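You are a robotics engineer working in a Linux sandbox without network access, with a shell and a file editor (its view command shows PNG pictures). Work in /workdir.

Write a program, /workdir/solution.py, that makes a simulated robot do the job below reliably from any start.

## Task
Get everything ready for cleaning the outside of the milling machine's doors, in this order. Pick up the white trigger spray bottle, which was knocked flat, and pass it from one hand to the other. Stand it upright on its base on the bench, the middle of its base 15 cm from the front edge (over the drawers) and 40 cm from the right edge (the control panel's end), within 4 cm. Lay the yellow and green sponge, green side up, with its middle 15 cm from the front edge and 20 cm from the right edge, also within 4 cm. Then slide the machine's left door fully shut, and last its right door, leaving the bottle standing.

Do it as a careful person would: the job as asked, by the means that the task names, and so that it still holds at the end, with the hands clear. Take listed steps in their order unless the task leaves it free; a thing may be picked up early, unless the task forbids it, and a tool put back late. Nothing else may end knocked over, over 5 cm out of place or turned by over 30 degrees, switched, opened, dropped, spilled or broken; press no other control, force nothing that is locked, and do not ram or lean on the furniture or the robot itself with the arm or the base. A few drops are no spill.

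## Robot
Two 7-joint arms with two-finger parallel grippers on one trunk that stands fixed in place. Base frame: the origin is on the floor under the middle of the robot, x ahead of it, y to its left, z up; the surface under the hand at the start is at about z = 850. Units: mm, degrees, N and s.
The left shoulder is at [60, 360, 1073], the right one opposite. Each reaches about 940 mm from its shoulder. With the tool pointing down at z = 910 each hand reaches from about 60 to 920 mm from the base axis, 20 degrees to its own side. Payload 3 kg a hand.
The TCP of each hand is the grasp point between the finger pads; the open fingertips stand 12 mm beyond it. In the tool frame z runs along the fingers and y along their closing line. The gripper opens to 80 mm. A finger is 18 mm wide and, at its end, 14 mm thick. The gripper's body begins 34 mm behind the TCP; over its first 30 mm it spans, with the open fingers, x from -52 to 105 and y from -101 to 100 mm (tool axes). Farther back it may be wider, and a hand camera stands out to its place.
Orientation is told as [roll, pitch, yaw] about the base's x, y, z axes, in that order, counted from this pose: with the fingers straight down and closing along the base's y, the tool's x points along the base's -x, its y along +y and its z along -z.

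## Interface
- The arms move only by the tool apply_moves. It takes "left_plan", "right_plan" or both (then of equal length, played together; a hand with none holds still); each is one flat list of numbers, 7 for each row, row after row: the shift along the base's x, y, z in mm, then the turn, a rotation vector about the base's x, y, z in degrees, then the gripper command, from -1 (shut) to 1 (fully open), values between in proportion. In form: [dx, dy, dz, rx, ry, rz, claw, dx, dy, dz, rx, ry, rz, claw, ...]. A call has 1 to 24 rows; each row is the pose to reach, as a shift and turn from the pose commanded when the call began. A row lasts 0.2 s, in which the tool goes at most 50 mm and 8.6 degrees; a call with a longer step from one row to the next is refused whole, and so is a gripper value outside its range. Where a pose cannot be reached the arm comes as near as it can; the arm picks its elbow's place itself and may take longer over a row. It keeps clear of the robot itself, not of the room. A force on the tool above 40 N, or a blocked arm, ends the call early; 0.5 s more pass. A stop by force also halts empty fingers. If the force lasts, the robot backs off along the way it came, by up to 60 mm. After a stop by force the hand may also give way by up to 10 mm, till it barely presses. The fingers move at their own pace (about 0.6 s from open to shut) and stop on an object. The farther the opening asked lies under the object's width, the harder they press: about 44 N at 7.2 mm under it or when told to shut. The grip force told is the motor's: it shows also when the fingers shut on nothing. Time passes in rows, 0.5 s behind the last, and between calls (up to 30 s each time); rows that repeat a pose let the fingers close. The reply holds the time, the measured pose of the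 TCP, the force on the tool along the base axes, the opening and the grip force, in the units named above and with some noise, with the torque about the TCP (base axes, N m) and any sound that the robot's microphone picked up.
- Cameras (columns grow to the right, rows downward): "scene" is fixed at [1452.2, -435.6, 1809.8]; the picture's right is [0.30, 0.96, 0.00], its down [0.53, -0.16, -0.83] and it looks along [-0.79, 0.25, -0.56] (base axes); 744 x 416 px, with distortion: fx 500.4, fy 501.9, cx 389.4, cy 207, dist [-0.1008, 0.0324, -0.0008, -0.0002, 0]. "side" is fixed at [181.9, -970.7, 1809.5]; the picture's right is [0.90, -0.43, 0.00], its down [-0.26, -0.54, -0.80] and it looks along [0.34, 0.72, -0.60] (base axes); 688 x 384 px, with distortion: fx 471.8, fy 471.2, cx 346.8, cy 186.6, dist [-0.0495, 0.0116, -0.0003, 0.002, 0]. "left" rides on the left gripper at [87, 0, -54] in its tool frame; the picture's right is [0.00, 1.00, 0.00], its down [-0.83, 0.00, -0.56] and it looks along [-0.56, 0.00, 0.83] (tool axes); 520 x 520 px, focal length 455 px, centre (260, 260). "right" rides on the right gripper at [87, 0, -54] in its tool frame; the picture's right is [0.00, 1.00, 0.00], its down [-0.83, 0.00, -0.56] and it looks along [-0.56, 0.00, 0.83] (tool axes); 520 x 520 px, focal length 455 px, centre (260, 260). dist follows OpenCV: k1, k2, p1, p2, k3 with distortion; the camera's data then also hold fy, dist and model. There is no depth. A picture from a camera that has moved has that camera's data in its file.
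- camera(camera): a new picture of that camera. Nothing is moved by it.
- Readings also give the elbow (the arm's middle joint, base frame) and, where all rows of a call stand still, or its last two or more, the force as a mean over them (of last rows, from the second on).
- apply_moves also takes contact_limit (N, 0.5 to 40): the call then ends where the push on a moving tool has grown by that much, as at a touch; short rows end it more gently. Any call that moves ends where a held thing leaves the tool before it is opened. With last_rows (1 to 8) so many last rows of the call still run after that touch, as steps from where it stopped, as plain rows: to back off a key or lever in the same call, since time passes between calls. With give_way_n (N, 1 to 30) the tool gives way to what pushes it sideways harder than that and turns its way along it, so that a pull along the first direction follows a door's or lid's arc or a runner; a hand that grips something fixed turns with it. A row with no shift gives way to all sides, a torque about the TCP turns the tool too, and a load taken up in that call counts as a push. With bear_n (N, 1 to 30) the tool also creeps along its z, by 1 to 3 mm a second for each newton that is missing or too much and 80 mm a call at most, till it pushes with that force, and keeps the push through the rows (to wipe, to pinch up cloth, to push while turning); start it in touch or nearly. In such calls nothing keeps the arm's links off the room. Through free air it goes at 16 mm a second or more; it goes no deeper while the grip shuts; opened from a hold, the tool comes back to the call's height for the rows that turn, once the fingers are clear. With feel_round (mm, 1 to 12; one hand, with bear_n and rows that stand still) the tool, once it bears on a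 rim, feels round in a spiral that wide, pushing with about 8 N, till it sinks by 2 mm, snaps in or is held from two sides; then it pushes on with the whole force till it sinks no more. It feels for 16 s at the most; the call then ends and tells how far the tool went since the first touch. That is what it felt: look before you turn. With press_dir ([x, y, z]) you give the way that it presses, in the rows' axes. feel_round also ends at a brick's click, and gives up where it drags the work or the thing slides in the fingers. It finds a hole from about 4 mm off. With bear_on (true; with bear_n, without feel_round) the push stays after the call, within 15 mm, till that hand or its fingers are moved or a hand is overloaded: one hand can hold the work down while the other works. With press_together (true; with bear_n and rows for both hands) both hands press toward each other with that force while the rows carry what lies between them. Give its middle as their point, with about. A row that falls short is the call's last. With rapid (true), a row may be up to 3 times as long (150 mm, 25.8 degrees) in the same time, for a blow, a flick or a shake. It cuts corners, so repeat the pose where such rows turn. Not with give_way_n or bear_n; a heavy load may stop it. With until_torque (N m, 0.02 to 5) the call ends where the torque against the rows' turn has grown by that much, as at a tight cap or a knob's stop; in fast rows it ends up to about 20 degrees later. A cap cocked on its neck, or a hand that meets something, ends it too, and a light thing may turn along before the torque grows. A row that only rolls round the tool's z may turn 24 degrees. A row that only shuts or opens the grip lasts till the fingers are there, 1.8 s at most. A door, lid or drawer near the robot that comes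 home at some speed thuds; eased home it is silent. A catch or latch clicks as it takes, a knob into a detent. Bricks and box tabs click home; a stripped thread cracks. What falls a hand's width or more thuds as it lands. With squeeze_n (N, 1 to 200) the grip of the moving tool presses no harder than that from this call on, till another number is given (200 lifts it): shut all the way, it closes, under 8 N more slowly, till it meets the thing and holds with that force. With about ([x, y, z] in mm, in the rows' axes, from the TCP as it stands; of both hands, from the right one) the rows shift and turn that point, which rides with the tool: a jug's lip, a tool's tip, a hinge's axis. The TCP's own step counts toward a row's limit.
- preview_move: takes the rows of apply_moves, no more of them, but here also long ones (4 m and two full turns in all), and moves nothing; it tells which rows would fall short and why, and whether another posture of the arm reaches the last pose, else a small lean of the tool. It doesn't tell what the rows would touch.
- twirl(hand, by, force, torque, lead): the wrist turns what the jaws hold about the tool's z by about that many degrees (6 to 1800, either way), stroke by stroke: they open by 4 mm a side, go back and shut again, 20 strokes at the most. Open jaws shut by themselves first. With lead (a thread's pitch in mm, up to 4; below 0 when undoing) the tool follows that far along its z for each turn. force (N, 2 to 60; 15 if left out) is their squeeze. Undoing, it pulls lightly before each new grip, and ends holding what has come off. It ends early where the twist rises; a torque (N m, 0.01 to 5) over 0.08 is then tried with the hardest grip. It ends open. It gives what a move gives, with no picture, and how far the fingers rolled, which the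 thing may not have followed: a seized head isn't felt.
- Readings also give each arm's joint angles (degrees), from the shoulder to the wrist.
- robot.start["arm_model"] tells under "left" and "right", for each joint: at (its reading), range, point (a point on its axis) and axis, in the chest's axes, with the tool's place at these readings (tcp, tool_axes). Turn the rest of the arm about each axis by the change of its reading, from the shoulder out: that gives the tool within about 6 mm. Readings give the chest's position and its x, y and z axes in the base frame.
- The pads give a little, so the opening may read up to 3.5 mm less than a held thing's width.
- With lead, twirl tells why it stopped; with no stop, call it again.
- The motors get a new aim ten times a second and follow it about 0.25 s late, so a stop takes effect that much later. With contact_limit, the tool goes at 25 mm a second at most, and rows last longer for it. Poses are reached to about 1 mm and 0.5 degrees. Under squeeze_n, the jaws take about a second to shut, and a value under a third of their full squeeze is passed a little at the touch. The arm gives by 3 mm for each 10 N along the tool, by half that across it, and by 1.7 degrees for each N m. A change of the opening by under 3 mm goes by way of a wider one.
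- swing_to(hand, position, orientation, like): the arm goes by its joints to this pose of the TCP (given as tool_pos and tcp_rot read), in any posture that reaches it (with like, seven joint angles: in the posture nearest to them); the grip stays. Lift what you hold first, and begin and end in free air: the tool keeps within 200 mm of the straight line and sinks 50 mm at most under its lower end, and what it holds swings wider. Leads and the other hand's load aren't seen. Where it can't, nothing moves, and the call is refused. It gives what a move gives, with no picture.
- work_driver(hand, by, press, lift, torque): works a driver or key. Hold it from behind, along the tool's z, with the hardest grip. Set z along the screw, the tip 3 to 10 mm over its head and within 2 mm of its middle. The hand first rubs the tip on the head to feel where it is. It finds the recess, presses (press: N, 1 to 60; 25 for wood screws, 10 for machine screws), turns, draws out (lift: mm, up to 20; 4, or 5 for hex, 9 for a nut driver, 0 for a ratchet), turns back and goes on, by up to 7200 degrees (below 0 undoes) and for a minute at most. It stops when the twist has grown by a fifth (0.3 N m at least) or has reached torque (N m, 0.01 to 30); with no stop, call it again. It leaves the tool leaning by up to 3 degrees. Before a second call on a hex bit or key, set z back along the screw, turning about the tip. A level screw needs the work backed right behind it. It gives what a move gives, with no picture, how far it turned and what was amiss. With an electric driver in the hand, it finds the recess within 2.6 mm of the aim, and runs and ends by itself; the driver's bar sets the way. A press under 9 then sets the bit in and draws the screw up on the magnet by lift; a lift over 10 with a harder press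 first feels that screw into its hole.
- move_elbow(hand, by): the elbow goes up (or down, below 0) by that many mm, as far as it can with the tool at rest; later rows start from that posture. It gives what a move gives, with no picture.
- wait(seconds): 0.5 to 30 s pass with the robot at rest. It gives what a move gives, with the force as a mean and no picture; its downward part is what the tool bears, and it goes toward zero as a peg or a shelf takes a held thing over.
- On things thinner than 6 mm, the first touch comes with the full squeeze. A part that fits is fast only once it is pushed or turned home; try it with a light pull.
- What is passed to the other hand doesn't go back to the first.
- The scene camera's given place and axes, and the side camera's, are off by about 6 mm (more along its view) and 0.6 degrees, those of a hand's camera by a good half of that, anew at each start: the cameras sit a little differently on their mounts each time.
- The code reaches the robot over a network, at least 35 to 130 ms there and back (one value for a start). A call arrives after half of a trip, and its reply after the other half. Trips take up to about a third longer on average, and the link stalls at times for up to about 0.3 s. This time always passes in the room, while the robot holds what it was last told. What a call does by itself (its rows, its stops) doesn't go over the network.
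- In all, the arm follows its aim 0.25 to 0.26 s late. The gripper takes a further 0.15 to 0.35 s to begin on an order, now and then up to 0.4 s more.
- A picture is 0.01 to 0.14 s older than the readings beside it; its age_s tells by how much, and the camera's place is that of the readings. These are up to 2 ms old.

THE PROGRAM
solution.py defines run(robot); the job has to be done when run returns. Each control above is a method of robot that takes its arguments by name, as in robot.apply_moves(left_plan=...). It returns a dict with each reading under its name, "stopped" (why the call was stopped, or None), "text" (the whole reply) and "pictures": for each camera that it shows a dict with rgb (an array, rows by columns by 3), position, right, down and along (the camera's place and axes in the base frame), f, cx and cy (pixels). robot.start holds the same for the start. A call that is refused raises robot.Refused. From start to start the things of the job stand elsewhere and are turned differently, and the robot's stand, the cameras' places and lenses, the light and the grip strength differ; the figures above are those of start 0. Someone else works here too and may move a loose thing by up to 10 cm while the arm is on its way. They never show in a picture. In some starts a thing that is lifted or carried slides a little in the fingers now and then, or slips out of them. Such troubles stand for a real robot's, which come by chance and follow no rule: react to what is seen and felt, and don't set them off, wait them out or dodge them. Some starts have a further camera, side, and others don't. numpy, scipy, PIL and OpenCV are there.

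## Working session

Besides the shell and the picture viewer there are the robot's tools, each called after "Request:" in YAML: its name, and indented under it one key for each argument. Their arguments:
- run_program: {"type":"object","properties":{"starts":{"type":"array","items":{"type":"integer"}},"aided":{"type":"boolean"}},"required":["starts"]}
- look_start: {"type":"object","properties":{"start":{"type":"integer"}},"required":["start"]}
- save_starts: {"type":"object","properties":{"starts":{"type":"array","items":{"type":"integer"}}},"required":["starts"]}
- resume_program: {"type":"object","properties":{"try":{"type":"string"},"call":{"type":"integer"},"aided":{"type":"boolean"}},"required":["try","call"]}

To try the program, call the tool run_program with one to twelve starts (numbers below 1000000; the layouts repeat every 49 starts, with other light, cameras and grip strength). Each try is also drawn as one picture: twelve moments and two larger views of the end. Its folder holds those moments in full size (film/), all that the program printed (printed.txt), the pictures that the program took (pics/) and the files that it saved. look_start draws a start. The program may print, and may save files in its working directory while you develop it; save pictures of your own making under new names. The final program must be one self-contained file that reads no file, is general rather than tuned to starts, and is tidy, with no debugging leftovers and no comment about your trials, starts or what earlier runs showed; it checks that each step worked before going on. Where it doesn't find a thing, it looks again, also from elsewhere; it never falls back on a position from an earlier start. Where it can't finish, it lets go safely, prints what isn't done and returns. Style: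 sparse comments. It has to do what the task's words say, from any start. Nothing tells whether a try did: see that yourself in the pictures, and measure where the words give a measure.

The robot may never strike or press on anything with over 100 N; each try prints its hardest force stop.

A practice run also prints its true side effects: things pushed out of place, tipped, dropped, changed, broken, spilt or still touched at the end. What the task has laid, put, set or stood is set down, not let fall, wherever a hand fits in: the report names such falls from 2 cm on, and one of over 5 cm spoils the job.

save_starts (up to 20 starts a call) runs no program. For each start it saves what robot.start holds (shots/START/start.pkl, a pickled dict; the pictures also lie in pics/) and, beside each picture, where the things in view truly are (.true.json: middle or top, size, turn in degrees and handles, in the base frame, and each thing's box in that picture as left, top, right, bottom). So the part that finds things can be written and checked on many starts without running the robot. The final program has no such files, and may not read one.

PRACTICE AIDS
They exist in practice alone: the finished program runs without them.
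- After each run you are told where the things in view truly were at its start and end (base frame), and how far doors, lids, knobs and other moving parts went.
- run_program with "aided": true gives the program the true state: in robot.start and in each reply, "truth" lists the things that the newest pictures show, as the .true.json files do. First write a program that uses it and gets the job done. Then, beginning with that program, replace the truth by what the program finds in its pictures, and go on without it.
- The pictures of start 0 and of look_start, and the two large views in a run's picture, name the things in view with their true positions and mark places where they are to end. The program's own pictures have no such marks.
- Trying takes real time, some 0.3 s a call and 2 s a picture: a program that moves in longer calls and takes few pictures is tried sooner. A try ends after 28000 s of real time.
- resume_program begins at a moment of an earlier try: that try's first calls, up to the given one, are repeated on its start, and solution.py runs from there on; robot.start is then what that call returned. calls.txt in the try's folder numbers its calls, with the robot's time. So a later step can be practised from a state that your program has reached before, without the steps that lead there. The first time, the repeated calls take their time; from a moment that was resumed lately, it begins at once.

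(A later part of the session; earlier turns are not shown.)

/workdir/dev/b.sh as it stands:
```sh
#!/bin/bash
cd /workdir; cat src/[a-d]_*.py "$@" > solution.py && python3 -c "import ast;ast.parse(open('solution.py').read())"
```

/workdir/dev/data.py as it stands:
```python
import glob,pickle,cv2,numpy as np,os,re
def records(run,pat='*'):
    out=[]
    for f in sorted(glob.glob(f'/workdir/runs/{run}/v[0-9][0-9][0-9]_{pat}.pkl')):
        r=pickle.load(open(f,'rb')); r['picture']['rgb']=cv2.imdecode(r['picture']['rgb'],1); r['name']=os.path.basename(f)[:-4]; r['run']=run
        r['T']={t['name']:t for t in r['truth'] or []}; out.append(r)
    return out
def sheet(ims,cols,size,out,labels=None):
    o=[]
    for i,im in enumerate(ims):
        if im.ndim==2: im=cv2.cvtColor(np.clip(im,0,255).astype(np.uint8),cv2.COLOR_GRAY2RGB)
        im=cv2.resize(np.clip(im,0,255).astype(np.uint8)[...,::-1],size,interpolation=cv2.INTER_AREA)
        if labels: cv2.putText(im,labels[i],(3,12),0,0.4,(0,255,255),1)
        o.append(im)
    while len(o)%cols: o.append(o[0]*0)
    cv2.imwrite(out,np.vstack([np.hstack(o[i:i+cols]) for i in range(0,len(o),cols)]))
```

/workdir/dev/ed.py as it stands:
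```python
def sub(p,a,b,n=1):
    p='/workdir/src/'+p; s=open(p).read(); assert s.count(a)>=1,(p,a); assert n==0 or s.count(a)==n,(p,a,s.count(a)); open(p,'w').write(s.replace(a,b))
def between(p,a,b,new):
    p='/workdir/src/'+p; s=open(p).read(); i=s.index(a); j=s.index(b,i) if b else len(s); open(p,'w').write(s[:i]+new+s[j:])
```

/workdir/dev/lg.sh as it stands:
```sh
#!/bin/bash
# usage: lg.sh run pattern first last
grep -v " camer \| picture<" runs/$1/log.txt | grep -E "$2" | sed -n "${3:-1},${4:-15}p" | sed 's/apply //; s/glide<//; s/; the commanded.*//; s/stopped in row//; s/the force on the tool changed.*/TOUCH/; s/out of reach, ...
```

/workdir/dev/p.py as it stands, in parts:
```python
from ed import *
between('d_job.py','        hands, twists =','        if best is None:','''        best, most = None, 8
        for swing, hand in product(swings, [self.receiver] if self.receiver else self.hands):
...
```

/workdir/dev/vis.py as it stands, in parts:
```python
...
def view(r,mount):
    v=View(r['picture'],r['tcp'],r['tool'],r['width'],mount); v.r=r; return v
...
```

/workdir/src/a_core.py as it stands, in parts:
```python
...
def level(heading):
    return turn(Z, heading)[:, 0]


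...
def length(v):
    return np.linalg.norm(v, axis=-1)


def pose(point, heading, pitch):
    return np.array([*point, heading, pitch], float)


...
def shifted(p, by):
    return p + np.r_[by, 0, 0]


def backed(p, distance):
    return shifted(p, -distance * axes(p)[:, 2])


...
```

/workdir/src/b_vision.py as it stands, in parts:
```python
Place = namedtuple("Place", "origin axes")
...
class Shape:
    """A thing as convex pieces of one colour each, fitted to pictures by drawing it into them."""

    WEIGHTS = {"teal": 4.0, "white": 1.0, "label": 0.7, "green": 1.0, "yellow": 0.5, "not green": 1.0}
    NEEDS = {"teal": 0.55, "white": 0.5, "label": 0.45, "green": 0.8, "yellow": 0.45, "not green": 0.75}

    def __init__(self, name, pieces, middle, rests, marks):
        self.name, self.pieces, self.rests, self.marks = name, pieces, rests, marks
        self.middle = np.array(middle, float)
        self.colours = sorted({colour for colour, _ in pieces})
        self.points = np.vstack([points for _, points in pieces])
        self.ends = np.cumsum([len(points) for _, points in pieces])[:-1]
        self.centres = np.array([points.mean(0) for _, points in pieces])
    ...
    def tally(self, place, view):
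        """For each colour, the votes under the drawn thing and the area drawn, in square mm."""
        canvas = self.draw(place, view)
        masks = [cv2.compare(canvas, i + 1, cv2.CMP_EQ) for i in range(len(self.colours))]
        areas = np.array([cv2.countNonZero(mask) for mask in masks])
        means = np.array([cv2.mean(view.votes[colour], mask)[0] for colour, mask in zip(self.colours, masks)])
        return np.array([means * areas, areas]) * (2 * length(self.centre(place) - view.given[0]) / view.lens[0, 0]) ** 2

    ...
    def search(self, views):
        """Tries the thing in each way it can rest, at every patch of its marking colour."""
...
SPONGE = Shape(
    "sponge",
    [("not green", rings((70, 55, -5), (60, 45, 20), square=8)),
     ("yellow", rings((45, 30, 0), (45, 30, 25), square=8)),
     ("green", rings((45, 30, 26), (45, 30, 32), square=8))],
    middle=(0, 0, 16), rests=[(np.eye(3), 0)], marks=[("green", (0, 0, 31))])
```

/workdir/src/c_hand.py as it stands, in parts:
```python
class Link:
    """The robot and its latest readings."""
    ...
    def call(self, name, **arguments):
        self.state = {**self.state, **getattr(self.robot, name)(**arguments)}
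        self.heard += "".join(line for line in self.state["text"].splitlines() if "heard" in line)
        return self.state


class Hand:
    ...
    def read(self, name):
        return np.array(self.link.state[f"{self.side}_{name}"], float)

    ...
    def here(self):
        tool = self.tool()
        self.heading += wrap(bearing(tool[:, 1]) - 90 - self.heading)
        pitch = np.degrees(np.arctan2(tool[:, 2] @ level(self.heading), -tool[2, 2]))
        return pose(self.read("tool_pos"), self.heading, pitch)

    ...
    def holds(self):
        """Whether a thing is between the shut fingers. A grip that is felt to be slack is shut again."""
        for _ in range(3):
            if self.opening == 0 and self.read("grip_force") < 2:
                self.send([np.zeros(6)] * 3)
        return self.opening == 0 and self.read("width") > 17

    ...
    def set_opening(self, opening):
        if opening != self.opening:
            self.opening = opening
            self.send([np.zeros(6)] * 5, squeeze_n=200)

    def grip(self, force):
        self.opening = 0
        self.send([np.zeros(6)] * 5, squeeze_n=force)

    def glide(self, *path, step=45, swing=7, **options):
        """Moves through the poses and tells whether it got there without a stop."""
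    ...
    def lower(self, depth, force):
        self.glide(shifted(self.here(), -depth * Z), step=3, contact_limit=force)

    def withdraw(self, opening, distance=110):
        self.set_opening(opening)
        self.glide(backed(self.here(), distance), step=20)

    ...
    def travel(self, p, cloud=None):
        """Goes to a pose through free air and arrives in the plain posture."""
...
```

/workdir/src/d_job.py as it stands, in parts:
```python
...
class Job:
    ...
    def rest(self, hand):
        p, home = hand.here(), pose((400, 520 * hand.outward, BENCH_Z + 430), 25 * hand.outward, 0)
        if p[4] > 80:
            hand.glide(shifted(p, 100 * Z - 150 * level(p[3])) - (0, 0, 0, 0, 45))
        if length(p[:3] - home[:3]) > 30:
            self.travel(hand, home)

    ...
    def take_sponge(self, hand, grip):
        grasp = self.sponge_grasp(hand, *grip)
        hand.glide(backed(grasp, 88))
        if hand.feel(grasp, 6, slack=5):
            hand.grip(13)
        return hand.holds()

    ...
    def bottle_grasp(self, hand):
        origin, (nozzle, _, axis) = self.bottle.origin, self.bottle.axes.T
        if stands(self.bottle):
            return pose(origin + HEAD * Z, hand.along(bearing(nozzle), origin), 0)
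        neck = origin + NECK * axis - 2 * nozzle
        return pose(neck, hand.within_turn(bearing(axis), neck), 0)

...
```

```bash
cd /workdir; python3 - <<'E'
import glob,re,collections
best={}
for f in sorted(glob.glob('runs/0[12][0-9]_*/log.txt')):
    for l in open(f):
        m=re.match(r'% (\d+) (\w+) (\w+) \[(.*?)\].* \[(.*?)\] (-?\d+)',l)
        if m:
            k=(f.split('/')[1],int(m[1]),m[2]); v=(int(m[6]),m[3],m[4],[int(x) for x in m[5].split(',')])
            if k not in best or v>best[k]: best[k]=v
import numpy as np
for name in ('sponge','bottle'):
    T=np.array([v[3] for k,v in best.items() if k[2]==name and v[1]=='True'])
    print(name,len(T),np.percentile(T,[0,2,10,50],axis=0).round().tolist())
    for k,v in best.items():
        if k[2]==name and v[1]=='False' and '199' not in k[0] and not k[0].startswith('016'): print('  ',k,v)
E
```

```text
sponge 241 [[97.0, 91.0, 48.0], [98.0, 92.0, 54.0], [99.0, 93.0, 68.0], [99.0, 97.0, 76.0]]
   ('014_start27', 73, 'sponge') (4667, 'False', '602, -21, 850', [100, 84, 8])
   ('014_start27', 101, 'sponge') (4935, 'False', '567, -80, 850', [100, 86, 7])
   ('014_start27', 111, 'sponge') (4414, 'False', '566, -79, 850', [100, 80, 6])
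   ('014_start27', 140, 'sponge') (4773, 'False', '430, -278, 850', [100, 85, 18])
   ('018_start244', 62, 'sponge') (13737, 'False', '438, 75, 850', [100, 98, 33])
   ('020_start48', 58, 'sponge') (14378, 'False', '438, 76, 850', [100, 98, 35])
bottle 203 [[50.0, 56.0, 51.0], [50.0, 79.0, 73.0], [50.0, 82.0, 87.0], [89.0, 88.0, 93.0]]
```

```bash
cd /workdir; nproc; cat > /tmp/fp.py <<'E'
import sys; sys.path.insert(0,'/workdir/dev')
from vis import *
from multiprocessing import Pool
def job(run):
    cv2.setNumThreads(1)
    log=open(f'/workdir/runs/{run}/log.txt').read()
    true=np.array(eval(re.search(r'search sponge (\[.*?\])',log)[1]))
    out=[]
    R=[r for r in records(run) if 'survey' in r['name'] or 'find_bottle' in r['name']]
    R=[r for r in R if int(r['name'][1:4])<58]
    m={s:[r for r in R if s in r['name']][-1]['mount'] for s in('left','right')}
    V=[view(r,m['left' if 'left' in r['name'] else 'right']) for r in R]
    seen=[]
    orig=Shape.fits
    def f(self,p,vs):
        v,a=sum(self.tally(p,x) for x in vs); seen.append((length(p.origin-true),a.sum(),*(0.5+v/np.maximum(a,1)),a[2])); return True
    Shape.fits=f
    for i in range(len(V)):
        SPONGE.search(V[i:i+1])
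        if i: SPONGE.search(V[i-1:i+1])
    return seen
runs=[os.path.basename(r) for r in glob.glob('/workdir/runs/018_*')+glob.glob('/workdir/runs/015_*')[:0]]
S=np.vstack([s for s in Pool(4).map(job,runs) if s])
ok=(S[:,1]>1500)&(S[:,2]>.8)&(S[:,3]>.75)
print('false',np.sort(S[ok&(S[:,0]>40)][:,4])[::-1][:30]); print(S[ok&(S[:,0]>40)&(S[:,4]>.2)][:12])
print('true',np.percentile(S[ok&(S[:,0]<15)][:,4],[0,2,5,10,25,50]))
E
time python3 /tmp/fp.py
```

```text
2
false [0.18 0.13 0.12 0.11 0.11 0.08 0.08 0.08 0.08 0.08 0.08 0.08 0.07 0.07 0.07 0.07 0.07 0.07 0.06 0.06 0.06 0.06 0.06 0.06 0.05 0.05 0.05 0.05 0.04 0.04]
[]
true [0.   0.03 0.17 0.25 0.5  0.69]
real	2m15.654s
user	3m39.485s
sys	0m1.803s
```

```bash
cd /workdir; sed -i 's/"yellow": 0.45, "not green": 0.75/"yellow": 0.28, "not green": 0.75/' src/b_vision.py; dev/lg.sh 018_start205 "_sponge|search sponge|grip" 5 34 190 | sed -E 's/q \[[^]]*\]//' | grep -v "^%"; python3 - <<'E'
import sys; sys.path.insert(0,'dev')
from data import *
R=records('018_start205','right_*sponge')[:6]
sheet([r['picture']['rgb'] for r in R],3,(420,420),'/tmp/a.png',[r['name'] for r in R])
E
```

```text
# 69 roomiest_grip -24 -20 1s
70 97.0 take_sponge<move_sponge<clear_the_way r [528,206,964] F [0,0,0] w 80.1 0  
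71 99.5 feel<take_sponge<move_sponge r [529,206,916] F [0,0,1] w 80.1 0  
72 101.7 feel<take_sponge<move_sponge r [528,207,877] F [0,0,0] w 80.1 0  
73 105.9 grip<take_sponge<move_sponge<clear_the_way r [528,206,878] F [0,-1,2] w 31.4 9  
# 73 take_sponge True 0s
74 107.0 carry_sponge<move_sponge<clear_the_way r [528,207,916] F [0,0,-1] w 27.6 10  
75 110.4 carry_sponge<move_sponge<clear_the_way r [481,-195,917] F [0,0,0] w 3.8 14  
76 112.6 set_opening<withdraw<move_sponge<clear_the_way r [481,-195,917] F [0,0,1] w 80.0 0  
77 114.0 withdraw<move_sponge<clear_the_way r [480,-194,986] F [0,0,0] w 80.0 0  
# 85 search sponge [476,-164,850] x114 up 1s
86 127.7 travel<hover_over_sponge<move_sponge r [475,-163,966] F [0,0,0] w 80.0 0  
# 88 search sponge [477,-167,850] x115 up 0s
# 88 roomiest_grip 0 0 0s
89 129.9 take_sponge<move_sponge<clear_the_way r [476,-167,963] F [0,1,0] w 80.0 0  
90 132.4 feel<take_sponge<move_sponge r [478,-167,916] F [1,0,0] w 80.0 0  
91 134.6 feel<take_sponge<move_sponge r [477,-168,877] F [0,0,-1] w 80.0 0  
92 138.8 grip<take_sponge<move_sponge<clear_the_way r [478,-167,878] F [1,0,2] w 31.8 9  
# 92 take_sponge True 0s
93 139.8 carry_sponge<move_sponge<clear_the_way r [478,-167,917] F [0,0,0] w 29.2 9  
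94 141.9 carry_sponge<move_sponge<clear_the_way r [476,-351,918] F [0,0,0] w 26.8 10  
95 143.3 carry_sponge<move_sponge<clear_the_way r [448,-460,916] F [0,0,-1] w 26.7 11  
96 146.7 lower<carry_sponge<move_sponge r [452,-459,884] F [0,1,2] w 27.0 11   14 (right hand): TOUCH
97 148.9 set_opening<withdraw<move_sponge<clear_the_way r [452,-459,883] F [0,0,0] w 80.1 0  
98 150.3 withdraw<move_sponge<clear_the_way r [449,-459,954] F [0,0,0] w 80.1 0  
# 106 search sponge [451,-457,850] x-91 up 1s
115 182.0 grip<take_bottle<move_bottle<stand_bottle l [444,290,877] F [0,1,0] w 30.1 26  
135 213.4 grip<pass_bottle<move_bottle<stand_bottle r [422,-104,1143] F [0,2,0] w 24.8 26  
# 157 search sponge [451,-458,850] x-89 up 1s
158 254.4 set_opening<hover_over_sponge<move_sponge<<lambda> r [437,-616,1270] F [0,0,0] w 80.0 0  
```

View /tmp/a.png

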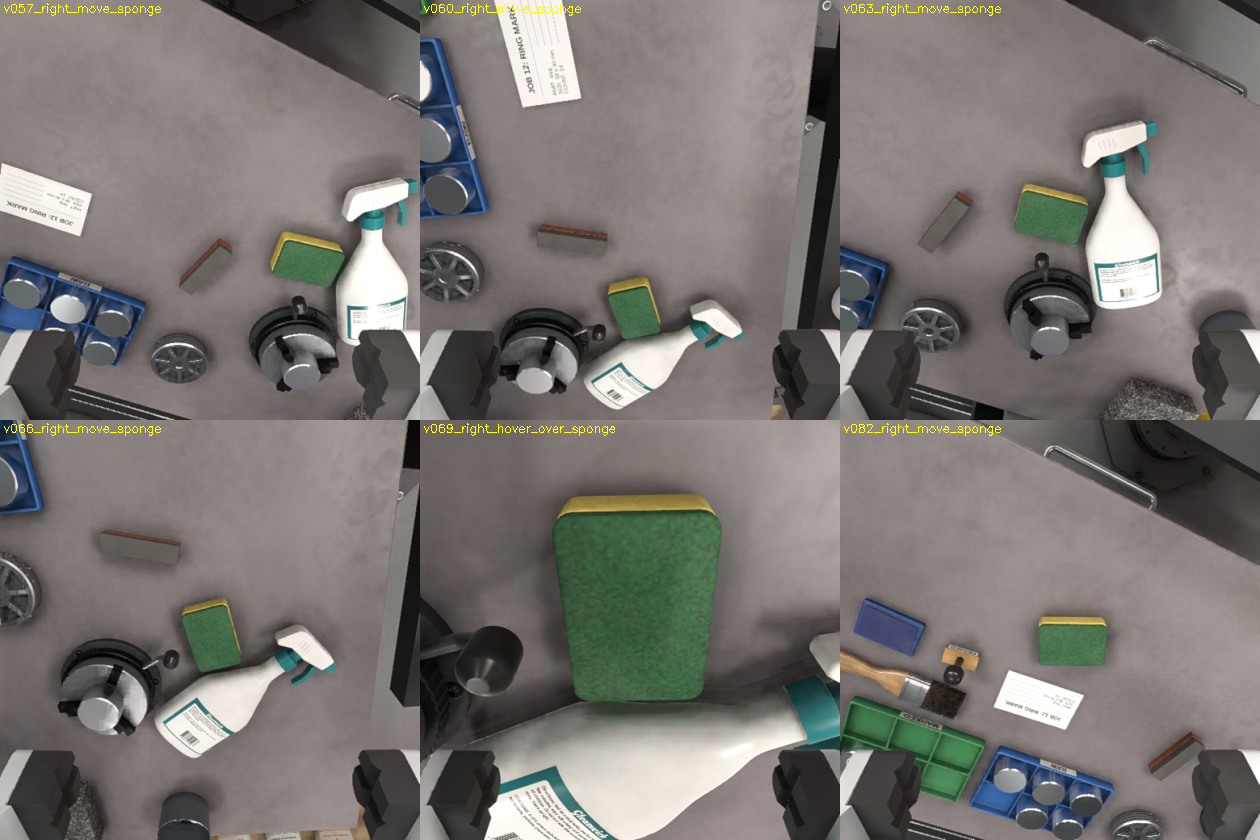

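```bash
cd /workdir; cat src/a_core.py src/b_vision.py src/c_hand.py > solution.py; cat >> solution.py <<'E'
def run(robot):
    link=Link(robot); h=Hand(link,"right")
    def show(t): print(t, link.state["time_s"], h.read("width"), h.read("grip_force"), [x["centre"] for x in link.state.get("truth",[]) if x["name"]=="sponge"], h.here().round())
    h.grip(7); show("grip")
    s=h.here()
    for p in [backed(s,40), pose((481,-195,917),90,0), pose((476,-351,917),90,0), pose((450,-460,917),90,0)]:
        h.glide(p,step=30); show("go")
    link.call("wait",seconds=3); show("wait")
    h.lower(52,3); show("low"); h.withdraw(80,70); show("end")
E
```

```text
(no output)
```

Request:
resume_program:
  try: "018_start205"
  call: 72
  aided: true

```text
start 205: the program ran to its end; ended at 125 s after 9 calls; force stops 0; side effects: none; picture: runs/021_start205/film.png
truly, at the start (base frame, mm): spray bottle middle [488.0, 326.0, 877.0], turned -55.0 degrees; loading bench top [585.0, 75.0, 850.0], turned -90.0 degrees; sponge middle [525.0, 234.0, 866.0]; left sliding door middle [1019.0, 491.0, 1372.0], slid to 353.0 (shut 0.0, open 353.0); right sliding door middle [1019.0, -627.0, 1372.0], slid to 353.0 (shut 0.0, open 353.0)
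truly, at the end (base frame, mm): spray bottle middle [488.0, 326.0, 877.0], turned -55.0 degrees; loading bench top [585.0, 75.0, 850.0], turned -90.0 degrees; sponge middle [441.0, -434.0, 866.0]; left sliding door middle [1019.0, 491.0, 1372.0], slid to 353.0 (shut 0.0, open 353.0); right sliding door middle [1019.0, -627.0, 1372.0], slid to 353.0 (shut 0.0, open 353.0); ink pad middle [575.0, -410.0, 856.0], turned -93.0 degrees; inspection stamp middle [575.0, -300.0, 885.0], turned -85.0 degrees; chip brush middle [660.0, -380.0, 858.0], turned 88.0 degrees; job card middle [605.0, -160.0, 851.0], turned -87.0 degrees; green parts tray middle [795.0, -320.0, 859.0], turned -90.0 degrees; ring-marked aluminium slug middle [832.0, -394.0, 870.0], turned -20.0 degrees; ring-marked aluminium slug middle [832.0, -320.0, 870.0], turned -90.0 degrees; round aluminium slug middle [758.0, -144.0, 870.0], turned 10.0 degrees
truly, parts that move: left sliding door slides from 0 (shut) to 353 (open) mm: 353 at the start, 353 to 353 on the way, 353 at the end; right sliding door slides from 0 (shut) to 353 (open) mm: 353 at the start, 353 to 353 on the way, 353 at the end; chuck lever turns from 0 (shut) to 100 (open) degrees: 90.2 at the start, 90.2 to 90.2 on the way, 90.2 at the end; right chuck jaw slides from 0 (shut) to 10 (open) mm: 7.9 at the start, 7.9 to 7.9 on the way, 7.9 at the end; left chuck jaw slides from 0 (shut) to 10 (open) mm: 7.9 at the start, 7.9 to 7.9 on the way, 7.9 at the end; rear chuck jaw slides from 0 (shut) to 10 (open) mm: 7.9 at the start, 7.9 to 7.9 on the way, 7.9 at the end; spray bottle trigger turns from 0 (shut) to 20 (open) degrees: -0 at the start, -0 to -0 on the way, -0 at the end; air valve lever turns from 0 (shut) to 90 (open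) degrees: 90 at the start, 90 to 90 on the way, 90 at the end
grip 105.5 49.6 4.6 [[526.0, 234.0, 867.0]] [529. 207. 877.  80.  -0.]
go 107.1 46.9 4.0 [[524.0, 235.0, 904.0]] [527. 208. 917.  80.  -0.]
go 110.5 46.9 4.2 [[475.0, -169.0, 904.0]] [ 483. -196.  916.   90.    0.]
go 112.3 46.9 4.4 [[469.0, -322.0, 905.0]] [ 477. -349.  917.   90.    0.]
go 113.7 46.9 3.9 [[440.0, -434.0, 904.0]] [ 448. -461.  917.   90.   -0.]
wait 117.3 46.9 4.6 [[441.0, -433.0, 904.0]] [ 448. -460.  917.   90.   -0.]
low 121.2 47.0 4.6 [[440.0, -434.0, 866.0]] [ 448. -461.  876.   90.   -0.]
end 124.6 80.3 0.0 [[441.0, -434.0, 866.0]] [ 448. -461.  946.   90.   -0.]
```

```bash
cd /workdir; python3 - <<'E'
import sys; sys.path.insert(0,'dev')
from ed import *
sub('d_job.py','''            hand.grip(13)
''','''            # A hard squeeze would squirt the sponge out of a skewed grip.
            hand.grip(float(np.interp(length(grip), (10, 30), (13, 7))))
''')
E
dev/b.sh dev/log.py
```

```text
(no output)
```

Request:
run_program:
  starts: [254,259,261,262,263,264,265,266,267,268,269,271]

```text
start 254: the simulator could not run this start; take another

start 259: the program ran to its end; ended at 443 s after 241 calls; force stops 0; side effects: none; picture: runs/022_start259/film.png
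truly, at the start (base frame, mm): spray bottle middle [463.0, 361.0, 877.0], turned -51.0 degrees; loading bench top [585.0, 125.0, 850.0], turned -90.0 degrees; sponge middle [446.0, 66.0, 866.0]; left sliding door middle [1019.0, 541.0, 1372.0], slid to 353.0 (shut 0.0, open 353.0); right sliding door middle [1019.0, -576.0, 1372.0], slid to 353.0 (shut 0.0, open 353.0)
truly, at the end (base frame, mm): spray bottle middle [419.0, -98.0, 985.0], turned 0.0 degrees; loading bench top [585.0, 125.0, 850.0], turned -90.0 degrees; sponge middle [425.0, -297.0, 866.0]; left sliding door middle [1019.0, 188.0, 1372.0], slid to -0.0 (shut 0.0, open 353.0); right sliding door middle [1019.0, -223.0, 1372.0], slid to -0.0 (shut 0.0, open 353.0)
truly, parts that move: left sliding door slides from 0 (shut) to 353 (open) mm: 353 at the start, -0 to 353 on the way, -0 at the end; right sliding door slides from 0 (shut) to 353 (open) mm: 353 at the start, 0 to 353 on the way, -0 at the end; chuck lever turns from 0 (shut) to 100 (open) degrees: 90.2 at the start, 90.2 to 90.2 on the way, 90.2 at the end; right chuck jaw slides from 0 (shut) to 10 (open) mm: 7.9 at the start, 7.9 to 7.9 on the way, 7.9 at the end; left chuck jaw slides from 0 (shut) to 10 (open) mm: 7.9 at the start, 7.9 to 7.9 on the way, 7.9 at the end; rear chuck jaw slides from 0 (shut) to 10 (open) mm: 7.9 at the start, 7.9 to 7.9 on the way, 7.9 at the end; spray bottle trigger turns from 0 (shut) to 20 (open) degrees: -0 at the start, -0 to -0 on the way, -0 at the end; air valve lever turns from 0 (shut) to 90 (open) degrees: 90 at the start, 90 to 90 on the way, 90 at the end

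start 261: the program ran to its end; ended at 420 s after 244 calls; force stops 0; side effects: none; picture: runs/022_start261/film.png
truly, at the start (base frame, mm): spray bottle middle [463.0, 361.0, 877.0], turned -51.0 degrees; loading bench top [585.0, 125.0, 850.0], turned -90.0 degrees; sponge middle [437.0, 107.0, 866.0]; left sliding door middle [1019.0, 541.0, 1372.0], slid to 353.0 (shut 0.0, open 353.0); right sliding door middle [1019.0, -576.0, 1372.0], slid to 353.0 (shut 0.0, open 353.0)
truly, at the end (base frame, mm): spray bottle middle [425.0, -98.0, 985.0], turned -1.0 degrees; loading bench top [585.0, 125.0, 850.0], turned -90.0 degrees; sponge middle [427.0, -296.0, 866.0]; left sliding door middle [1019.0, 188.0, 1372.0], slid to -0.0 (shut 0.0, open 353.0); right sliding door middle [1019.0, -223.0, 1372.0], slid to -0.0 (shut 0.0, open 353.0)
truly, parts that move: left sliding door slides from 0 (shut) to 353 (open) mm: 353 at the start, -0 to 353 on the way, -0 at the end; right sliding door slides from 0 (shut) to 353 (open) mm: 353 at the start, -0 to 353 on the way, -0 at the end; chuck lever turns from 0 (shut) to 100 (open) degrees: 90.2 at the start, 90.2 to 90.2 on the way, 90.2 at the end; right chuck jaw slides from 0 (shut) to 10 (open) mm: 7.9 at the start, 7.9 to 7.9 on the way, 7.9 at the end; left chuck jaw slides from 0 (shut) to 10 (open) mm: 7.9 at the start, 7.9 to 7.9 on the way, 7.9 at the end; rear chuck jaw slides from 0 (shut) to 10 (open) mm: 7.9 at the start, 7.9 to 7.9 on the way, 7.9 at the end; spray bottle trigger turns from 0 (shut) to 20 (open) degrees: -0 at the start, -0 to -0 on the way, -0 at the end; gauge plunger knob slides from 0 (shut) to 15 (open) mm: -0 at the start, -0 to -0 on the way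, -0 at the end

start 262: the program ran to its end; ended at 440 s after 249 calls; force stops 0; side effects: none; picture: runs/022_start262/film.png
truly, at the start (base frame, mm): spray bottle middle [413.0, 411.0, 877.0], turned -51.0 degrees; loading bench top [535.0, 175.0, 850.0], turned -90.0 degrees; sponge middle [347.0, 147.0, 866.0]; left sliding door middle [969.0, 591.0, 1372.0], slid to 353.0 (shut 0.0, open 353.0); right sliding door middle [969.0, -526.0, 1372.0], slid to 353.0 (shut 0.0, open 353.0)
truly, at the end (base frame, mm): spray bottle middle [376.0, -47.0, 985.0], turned 0.0 degrees; loading bench top [535.0, 175.0, 850.0], turned -90.0 degrees; sponge middle [377.0, -246.0, 866.0]; left sliding door middle [969.0, 238.0, 1372.0], slid to -0.0 (shut 0.0, open 353.0); right sliding door middle [969.0, -173.0, 1372.0], slid to -0.0 (shut 0.0, open 353.0); left chuck jaw middle [618.0, 448.0, 911.0], slid to 7.9 (shut 0.0, open 10.0); chuck lever middle [539.0, 351.0, 896.0], turned to 90.2 degrees (shut 0.0, open 100.0); round aluminium slug middle [640.0, 410.0, 917.0], turned -87.0 degrees
truly, parts that move: left sliding door slides from 0 (shut) to 353 (open) mm: 353 at the start, -0 to 353 on the way, -0 at the end; right sliding door slides from 0 (shut) to 353 (open) mm: 353 at the start, -0 to 353 on the way, -0 at the end; chuck lever turns from 0 (shut) to 100 (open) degrees: 90.2 at the start, 90.2 to 90.2 on the way, 90.2 at the end; right chuck jaw slides from 0 (shut) to 10 (open) mm: 7.9 at the start, 7.9 to 7.9 on the way, 7.9 at the end; rear chuck jaw slides from 0 (shut) to 10 (open) mm: 7.9 at the start, 7.9 to 7.9 on the way, 7.9 at the end; left chuck jaw slides from 0 (shut) to 10 (open) mm: 7.9 at the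 start, 7.9 to 7.9 on the way, 7.9 at the end; spray bottle trigger turns from 0 (shut) to 20 (open) degrees: -0 at the start, -0 to -0 on the way, -0 at the end; vise switch turns from 0 (shut) to 90 (open) degrees: 0 at the start, 0 to 0 on the way, 0 at the end

start 263: the program ran to its end; ended at 440 s after 242 calls; force stops 0; side effects: none; picture: runs/022_start263/film.png
truly, at the start (base frame, mm): spray bottle middle [463.0, 361.0, 877.0], turned -51.0 degrees; loading bench top [585.0, 125.0, 850.0], turned -90.0 degrees; sponge middle [481.0, 104.0, 866.0]; left sliding door middle [1019.0, 541.0, 1372.0], slid to 353.0 (shut 0.0, open 353.0); right sliding door middle [1019.0, -577.0, 1372.0], slid to 353.0 (shut 0.0, open 353.0)
truly, at the end (base frame, mm): spray bottle middle [422.0, -100.0, 985.0], turned 0.0 degrees; loading bench top [585.0, 125.0, 850.0], turned -90.0 degrees; sponge middle [427.0, -299.0, 866.0]; left sliding door middle [1019.0, 188.0, 1372.0], slid to -0.0 (shut 0.0, open 353.0); right sliding door middle [1019.0, -224.0, 1372.0], slid to -0.0 (shut 0.0, open 353.0)
truly, parts that move: left sliding door slides from 0 (shut) to 353 (open) mm: 353 at the start, -0 to 353 on the way, -0 at the end; right sliding door slides from 0 (shut) to 353 (open) mm: 353 at the start, -0 to 353 on the way, -0 at the end; chuck lever turns from 0 (shut) to 100 (open) degrees: 90.2 at the start, 90.2 to 90.2 on the way, 90.2 at the end; right chuck jaw slides from 0 (shut) to 10 (open) mm: 7.9 at the start, 7.9 to 7.9 on the way, 7.9 at the end; left chuck jaw slides from 0 (shut) to 10 (open) mm: 7.9 at the start, 7.9 to 7.9 on the way, 7.9 at the end; rear chuck jaw slides from 0 (shut) to 10 (open) mm: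 7.9 at the start, 7.9 to 7.9 on the way, 7.9 at the end; spray bottle trigger turns from 0 (shut) to 20 (open) degrees: -0 at the start, -0 to -0 on the way, -0 at the end; air valve lever turns from 0 (shut) to 90 (open) degrees: 90 at the start, 90 to 90 on the way, 90 at the end

start 264: the program ran to its end; ended at 428 s after 237 calls; force stops 0; side effects: none; picture: runs/022_start264/film.png
truly, at the start (base frame, mm): spray bottle middle [413.0, 311.0, 877.0], turned -51.0 degrees; loading bench top [535.0, 75.0, 850.0], turned -90.0 degrees; sponge middle [391.0, 19.0, 866.0]; left sliding door middle [969.0, 491.0, 1372.0], slid to 353.0 (shut 0.0, open 353.0); right sliding door middle [969.0, -627.0, 1372.0], slid to 353.0 (shut 0.0, open 353.0)
truly, at the end (base frame, mm): spray bottle middle [371.0, -150.0, 985.0], turned -1.0 degrees; loading bench top [535.0, 75.0, 850.0], turned -90.0 degrees; sponge middle [377.0, -348.0, 866.0]; left sliding door middle [969.0, 138.0, 1372.0], slid to -0.0 (shut 0.0, open 353.0); right sliding door middle [969.0, -274.0, 1372.0], slid to -0.0 (shut 0.0, open 353.0); spray bottle trigger middle [334.0, -150.0, 1075.0], turned to -0.0 degrees (shut 0.0, open 20.0); scrap tin middle [560.0, 610.0, 880.0], turned -90.0 degrees
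truly, parts that move: left sliding door slides from 0 (shut) to 353 (open) mm: 353 at the start, 0 to 353 on the way, -0 at the end; right sliding door slides from 0 (shut) to 353 (open) mm: 353 at the start, -0 to 353 on the way, -0 at the end; chuck lever turns from 0 (shut) to 100 (open) degrees: 90.2 at the start, 90.2 to 90.2 on the way, 90.2 at the end; right chuck jaw slides from 0 (shut) to 10 (open) mm: 7.9 at the start, 7.9 to 7.9 on the way, 7.9 at the end; left chuck jaw slides from 0 (shut) to 10 (open) mm: 7.9 at the start, 7.9 to 7.9 on the way, 7.9 at the end; rear chuck jaw slides from 0 (shut) to 10 (open) mm: 7.9 at the start, 7.9 to 7.9 on the way, 7.9 at the end; spray bottle trigger turns from 0 (shut) to 20 (open) degrees: -0 at the start, -0 to -0 on the way, -0 at the end; air valve lever turns from 0 (shut) to 90 (open) degrees: 90 at the start, 90 to 90 on the way, 90 at the end

start 265: the program ran to its end; ended at 439 s after 248 calls; force stops 0; side effects: none; picture: runs/022_start265/film.png
truly, at the start (base frame, mm): spray bottle middle [413.0, 361.0, 877.0], turned -51.0 degrees; loading bench top [535.0, 125.0, 850.0], turned -90.0 degrees; sponge middle [421.0, 159.0, 866.0]; left sliding door middle [969.0, 541.0, 1372.0], slid to 353.0 (shut 0.0, open 353.0); right sliding door middle [969.0, -576.0, 1372.0], slid to 353.0 (shut 0.0, open 353.0)
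truly, at the end (base frame, mm): spray bottle middle [376.0, -100.0, 985.0], turned 0.0 degrees; loading bench top [535.0, 125.0, 850.0], turned -90.0 degrees; sponge middle [374.0, -298.0, 866.0]; left sliding door middle [969.0, 188.0, 1372.0], slid to -0.0 (shut 0.0, open 353.0); right sliding door middle [969.0, -223.0, 1372.0], slid to -0.0 (shut 0.0, open 353.0); left chuck jaw middle [618.0, 398.0, 911.0], slid to 7.9 (shut 0.0, open 10.0)
truly, parts that move: left sliding door slides from 0 (shut) to 353 (open) mm: 353 at the start, -0 to 353 on the way, -0 at the end; right sliding door slides from 0 (shut) to 353 (open) mm: 353 at the start, -0 to 353 on the way, -0 at the end; chuck lever turns from 0 (shut) to 100 (open) degrees: 90.2 at the start, 90.2 to 90.2 on the way, 90.2 at the end; right chuck jaw slides from 0 (shut) to 10 (open) mm: 7.9 at the start, 7.9 to 7.9 on the way, 7.9 at the end; rear chuck jaw slides from 0 (shut) to 10 (open) mm: 7.9 at the start, 7.9 to 7.9 on the way, 7.9 at the end; left chuck jaw slides from 0 (shut) to 10 (open) mm: 7.9 at the start, 7.9 to 7.9 on the way, 7.9 at the end; spray bottle trigger turns from 0 (shut) to 20 (open) degrees: -0 at the start, -0 to -0 on the way, -0 at the end; air valve lever turns from 0 (shut) to 90 (open) degrees: 90 at the start, 90 to 90 on the way, 90 at the end

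start 266: the program ran to its end; ended at 426 s after 247 calls; force stops 0; side effects: none; picture: runs/022_start266/film.png
truly, at the start (base frame, mm): spray bottle middle [413.0, 361.0, 877.0], turned -51.0 degrees; loading bench top [535.0, 125.0, 850.0], turned -90.0 degrees; sponge middle [388.0, 122.0, 866.0]; left sliding door middle [969.0, 541.0, 1372.0], slid to 353.0 (shut 0.0, open 353.0); right sliding door middle [969.0, -576.0, 1372.0], slid to 353.0 (shut 0.0, open 353.0)
truly, at the end (base frame, mm): spray bottle middle [367.0, -97.0, 985.0], turned 0.0 degrees; loading bench top [535.0, 125.0, 850.0], turned -90.0 degrees; sponge middle [376.0, -300.0, 866.0]; left sliding door middle [969.0, 188.0, 1372.0], slid to -0.0 (shut 0.0, open 353.0); right sliding door middle [969.0, -223.0, 1372.0], slid to -0.0 (shut 0.0, open 353.0); left chuck jaw middle [618.0, 398.0, 911.0], slid to 7.9 (shut 0.0, open 10.0)
truly, parts that move: left sliding door slides from 0 (shut) to 353 (open) mm: 353 at the start, -0 to 353 on the way, -0 at the end; right sliding door slides from 0 (shut) to 353 (open) mm: 353 at the start, 0 to 353 on the way, -0 at the end; chuck lever turns from 0 (shut) to 100 (open) degrees: 90.2 at the start, 90.2 to 90.2 on the way, 90.2 at the end; right chuck jaw slides from 0 (shut) to 10 (open) mm: 7.9 at the start, 7.9 to 7.9 on the way, 7.9 at the end; rear chuck jaw slides from 0 (shut) to 10 (open) mm: 7.9 at the start, 7.9 to 7.9 on the way, 7.9 at the end; left chuck jaw slides from 0 (shut) to 10 (open) mm: 7.9 at the start, 7.9 to 7.9 on the way, 7.9 at the end; spray bottle trigger turns from 0 (shut) to 20 (open) degrees: -0 at the start, -0 to -0 on the way, -0 at the end; air valve lever turns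 from 0 (shut) to 90 (open) degrees: 90 at the start, 90 to 90 on the way, 90 at the end

start 267: the program ran to its end; ended at 429 s after 245 calls; force stops 0; side effects: none; picture: runs/022_start267/film.png
truly, at the start (base frame, mm): spray bottle middle [413.0, 361.0, 877.0], turned -51.0 degrees; loading bench top [535.0, 125.0, 850.0], turned -90.0 degrees; sponge middle [422.0, 90.0, 866.0]; left sliding door middle [969.0, 541.0, 1372.0], slid to 353.0 (shut 0.0, open 353.0); right sliding door middle [969.0, -577.0, 1372.0], slid to 353.0 (shut 0.0, open 353.0)
truly, at the end (base frame, mm): spray bottle middle [371.0, -98.0, 985.0], turned 0.0 degrees; loading bench top [535.0, 125.0, 850.0], turned -90.0 degrees; sponge middle [376.0, -299.0, 866.0]; left sliding door middle [969.0, 188.0, 1372.0], slid to -0.0 (shut 0.0, open 353.0); right sliding door middle [969.0, -224.0, 1372.0], slid to 0.0 (shut 0.0, open 353.0); left chuck jaw middle [618.0, 398.0, 911.0], slid to 7.9 (shut 0.0, open 10.0)
truly, parts that move: left sliding door slides from 0 (shut) to 353 (open) mm: 353 at the start, -0 to 353 on the way, -0 at the end; right sliding door slides from 0 (shut) to 353 (open) mm: 353 at the start, 0 to 353 on the way, 0 at the end; chuck lever turns from 0 (shut) to 100 (open) degrees: 90.2 at the start, 90.2 to 90.2 on the way, 90.2 at the end; right chuck jaw slides from 0 (shut) to 10 (open) mm: 7.9 at the start, 7.9 to 7.9 on the way, 7.9 at the end; rear chuck jaw slides from 0 (shut) to 10 (open) mm: 7.9 at the start, 7.9 to 7.9 on the way, 7.9 at the end; left chuck jaw slides from 0 (shut) to 10 (open) mm: 7.9 at the start, 7.9 to 7.9 on the way, 7.9 at the end; spray bottle trigger turns from 0 (shut) to 20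 (open) degrees: -0 at the start, -0 to -0 on the way, -0 at the end; air valve lever turns from 0 (shut) to 90 (open) degrees: 90 at the start, 90 to 90 on the way, 90 at the end

start 268: the simulator could not run this start; take another

start 269: the simulator could not run this start; take another

start 271: the program ran to its end; ended at 423 s after 248 calls; force stops 0; side effects: none; picture: runs/022_start271/film.png
truly, at the start (base frame, mm): spray bottle middle [413.0, 361.0, 877.0], turned -51.0 degrees; loading bench top [535.0, 125.0, 850.0], turned -90.0 degrees; sponge middle [388.0, 194.0, 866.0]; left sliding door middle [969.0, 541.0, 1372.0], slid to 353.0 (shut 0.0, open 353.0); right sliding door middle [969.0, -577.0, 1372.0], slid to 353.0 (shut 0.0, open 353.0)
truly, at the end (base frame, mm): spray bottle middle [368.0, -101.0, 985.0], turned 0.0 degrees; loading bench top [535.0, 125.0, 850.0], turned -90.0 degrees; sponge middle [374.0, -299.0, 866.0]; left sliding door middle [969.0, 188.0, 1372.0], slid to -0.0 (shut 0.0, open 353.0); right sliding door middle [969.0, -224.0, 1372.0], slid to -0.0 (shut 0.0, open 353.0); left chuck jaw middle [618.0, 398.0, 911.0], slid to 7.9 (shut 0.0, open 10.0)
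truly, parts that move: left sliding door slides from 0 (shut) to 353 (open) mm: 353 at the start, -0 to 353 on the way, -0 at the end; right sliding door slides from 0 (shut) to 353 (open) mm: 353 at the start, -0 to 353 on the way, -0 at the end; chuck lever turns from 0 (shut) to 100 (open) degrees: 90.2 at the start, 90.2 to 90.2 on the way, 90.2 at the end; right chuck jaw slides from 0 (shut) to 10 (open) mm: 7.9 at the start, 7.9 to 7.9 on the way, 7.9 at the end; rear chuck jaw slides from 0 (shut) to 10 (open) mm: 7.9 at the start, 7.9 to 7.9 on the way, 7.9 at the end; left chuck jaw slides from 0 (shut) to 10 (open) mm: 7.9 at the start, 7.9 to 7.9 on the way, 7.9 at the end; spray bottle trigger turns from 0 (shut) to 20 (open) degrees: -0 at the start, -0 to -0 on the way, -0 at the end; air valve lever turns from 0 (shut) to 90 (open) degrees: 90 at the start, 90 to 90 on the way, 90 at the end
```

```bash
cd /workdir; ls -d runs/022*; for s in 254 268 269; do ls runs/022_start$s 2>/dev/null | wc -l; tail -2 runs/022_start$s/log.txt 2>/dev/null | cut -c1-160; done; python3 dev/ev.py 022 2>&1 | tail -14; df -h /workdir | tail -1; du -sh runs; free -g | head -2; grep -h "^#" runs/022_start266/log.txt | awk '{print $3,$NF}' | tr '\n' ';'
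```

```text
runs/022_start254
runs/022_start259
runs/022_start261
runs/022_start262
runs/022_start263
runs/022_start264
runs/022_start265
runs/022_start266
runs/022_start267
runs/022_start268
runs/022_start269
runs/022_start271
38
# 164 find_handle [932.5, 311.9] 2s
165 266.6 apply set_opening<slide_door<shut_door<<lambda> l [667, 324, 1253] F [0, 1, 0] w 65.7 0 q [-6, -13, 9, 126, 0, 20, 2] 
37
175 283.2 apply glide<carry<carry_sponge<move_sponge r [450, -408, 916] F [0, -1, 0] w 28.3 10 q [-18, -10, 11, 157, 3, 33, -99] 
176 284.9 apply glide<carry<carry_sponge<move_sponge r [426, -300, 920] F [0, -1, 0] w 27.5 11 q [-11, -16, 22, 161, 11, 34, -88] 
31
138 228.8 apply glide<carry<carry_sponge<move_sponge r [405, -408, 917] F [1, 0, 1] w 28.6 10 q [1, -18, -10, 165, -6, 34, -92] 
139 230.3 apply glide<carry<carry_sponge<move_sponge r [378, -298, 917] F [1, 0, 0] w 27.8 10 q [10, -23, 2, 169, 1, 34, -80] 
022_start254  114 B glide<move_bottle<stan z 1144 F0,1,-3 w 25.2->24.0 g 25->25
022_start259  
022_start261  
022_start262  
022_start263  
022_start264  
022_start265  108 B glide<move_bottle<stan z 1144 F0,0,-2 w 25.3->24.0 g 33->33
022_start266  
022_start267  
022_start268  86 B glide<carry<move_bottl z 928 F0,0,0 w 30.0->20.6 g 21->0; 87 holds<carry<move_bottle<stand_bottle left the tool; 87 reshut w0.0 g16; 87 B holds<carry<move_bottl z 927 F0,0,0 w 20.6->0.0 g 0->16; 104 B glide<carry<move_bottl z 929 F0,0,0 w 30.2->0.0 g 20->16
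022_start269  108 B glide<move_bottle<stan z 1144 F-1,1,-8 w 24.5->23.7 g 30->31
022_start271  65 S glide<carry<carry_spon z 919 F1,0,0 w 51.7->54.6 g 4->3; 93 B glide<carry<move_bottl z 1081 F0,0,-8 w 30.2->29.0 g 28->26; 108 B glide<move_bottle<stan z 1144 F0,1,-2 w 26.4->23.9 g 28->28
/dev/vda        252G  3.8G   78G   5% /
2.1G	runs
               total        used        free      shared  buff/cache   available
Mem:               3           0           3           0           0           3
calibrate 1s;calibrate 1s;find_bench 0s;search 3s;search 1s;search 0s;roomiest_grip 0s;take_sponge 0s;search 1s;plan_lift 1s;take_bottle 0s;pass_bottle 0s;search 3s;search 1s;search 0s;roomiest_grip 0s;take_sponge 0s;search 1s;find_handle 0s;find_handle 0s;slide_door 0s;find_handle 0s;find_handle 0s;slide_door 0s;search 2s;search 1s;
```

```bash
cd /workdir; ls -l --time-style=full-iso runs/022_start*/log.txt | awk '{print $7,$9}'; for s in 254 268 269; do ls runs/022_start$s | grep -v pkl | tr '\n' ' '; cat runs/022_start$s/printed.txt | tail -3; echo; done; dev/lg.sh 022_start268 "move_bottle|take_bottle" 5 24 200 | sed -E 's/q \[[^]]*\]//'
```

```text
00:27:02.434817565 runs/022_start254/log.txt
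00:43:18.402773735 runs/022_start259/log.txt
00:42:54.246774820 runs/022_start261/log.txt
00:43:08.718774170 runs/022_start262/log.txt
00:43:16.166773836 runs/022_start263/log.txt
00:44:00.570771841 runs/022_start264/log.txt
00:43:34.166773027 runs/022_start265/log.txt
00:43:54.774772102 runs/022_start266/log.txt
00:43:57.126771996 runs/022_start267/log.txt
00:26:59.090817715 runs/022_start268/log.txt
00:27:02.638817556 runs/022_start269/log.txt
00:43:22.682773543 runs/022_start271/log.txt
log.txt pics printed.txt solution.py 
log.txt pics printed.txt solution.py 
log.txt pics printed.txt solution.py 
83 132.9 feel<take_bottle<move_bottle l [421,320,917] F [0,0,1] w 47.9 0  
84 135.1 feel<take_bottle<move_bottle l [422,320,877] F [0,0,-1] w 47.9 0  
85 137.2 grip<take_bottle<move_bottle<stand_bottle l [422,320,877] F [1,0,0] w 30.0 21  
# 85 take_bottle True 0s
86 138.4 carry<move_bottle<stand_bottle l [420,318,928] F [0,0,0] w 20.6 0  
87 139.5 holds<carry<move_bottle<stand_bottle l [421,318,927] F [0,0,0] w 0.0 16   3 (left hand): the held thing left the tool
88 141.7 set_opening<withdraw<move_bottle<stand_bottle l [421,318,927] F [0,-1,0] w 47.7 0  
89 143.5 withdraw<move_bottle<stand_bottle l [420,318,1037] F [0,0,0] w 47.7 0  
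98 159.4 travel<take_bottle<move_bottle l [416,311,973] F [0,1,1] w 47.7 0  
101 163.3 feel<take_bottle<move_bottle l [417,310,916] F [0,0,0] w 47.7 0  
102 165.4 feel<take_bottle<move_bottle l [417,310,876] F [-1,0,0] w 47.7 0  
103 167.4 grip<take_bottle<move_bottle<stand_bottle l [417,310,876] F [0,0,0] w 30.2 20  
# 103 take_bottle True 0s
104 168.6 carry<move_bottle<stand_bottle l [415,309,929] F [0,0,0] w 0.0 16  
105 170.6 set_opening<withdraw<move_bottle<stand_bottle l [415,309,929] F [0,0,0] w 48.2 0  
106 172.4 withdraw<move_bottle<stand_bottle l [416,308,1038] F [0,0,0] w 48.2 0  
117 189.2 travel<take_bottle<move_bottle l [416,305,970] F [0,1,0] w 48.2 0  
120 193.0 feel<take_bottle<move_bottle l [415,306,918] F [0,0,0] w 48.2 0  
121 195.2 feel<take_bottle<move_bottle l [415,305,877] F [-1,0,0] w 48.2 0  
122 197.2 grip<take_bottle<move_bottle<stand_bottle l [414,305,877] F [1,0,0] w 30.0 20  
```

```bash
cd /workdir; python3 - <<'E'
import glob,re
rows=[]
for f in sorted(glob.glob('runs/0[12][0-9]_*/log.txt')):
    L=[l for l in open(f) if l[0].isdigit()]
    for i,l in enumerate(L[:-1]):
        if re.search(r' grip<(take_bottle|raise_bottle|pick)',l):
            m=re.search(r'\[(\d+), (-?\d+), (\d+)\] F .* w ([\d.]+) (\d+)',l); n=re.search(r' w ([\d.]+) (\d+)',L[i+1])
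            if int(m[3])<900: rows.append((int(m[5]),f.split('/')[1].replace('_start','/'),m[3],'SLIP' if float(n[1])<25 else ''))
print(len(rows)); print('; '.join(f'{a} {b} {c} {d}'.strip() for a,b,c,d in sorted(rows) if a<27 or d))
E
```

```text
59
20 016/8 878 SLIP; 20 022/268 876 SLIP; 20 022/268 877; 21 015/125 876; 21 016/8 875; 21 017/8 877; 21 022/268 877 SLIP; 22 018/226 876; 22 020/44 878; 22 020/48 877; 23 015/108 877; 24 014/27 877; 24 020/27 878; 25 015/105 877; 25 015/106 878; 25 022/254 877; 26 015/104 878; 26 016/7 877; 26 018/205 877; 26 022/261 878; 41 020/199 878 SLIP
```

```bash
cd /workdir; cat > dev/lift.py <<'E'

def run(robot):
    job=Job(robot); h=job.left; link=job.link
    def truth():
        t=[x for x in link.state["truth"] if x["name"]=="spray bottle"][0]
        a=level(t['yaw']-90); u=level(t['yaw']+180)
        return Place(np.r_[(np.array(t['centre'])-135*a-2*u)[:2],877],np.c_[u,np.cross(a,u),a])
    job.bottle=truth(); job.rest(job.right); h.set_opening(48)
    h.travel(backed(job.bottle_grasp(h),95))
    out={}
    for k in range(4):
        for name,dz,dn,step in (("fast",0,0,18),("slow",0,0,5),("deep",-7,0,18),("neck",0,4,18)):
            link.call("camera",camera="left"); job.bottle=truth()
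            g=job.bottle_grasp(h); g=shifted(g,dz*Z+dn*level(g[3]))
            h.glide(backed(g,50)); h.glide(g,step=15); h.grip(200); w=h.read("width"); f=h.read("grip_force")
            up=shifted(g,51*Z-3*level(g[3])); h.glide(up,step=step); link.call("wait",seconds=0.8)
            ok=h.holds(); out.setdefault(name,[]).append(f"{w:.1f}>{h.read('width'):.1f}")
            if ok: h.glide(g,step=10)
            h.withdraw(48,70)
    print(f,out)
E
dev/b.sh dev/lift.py
```

```text
(no output)
```

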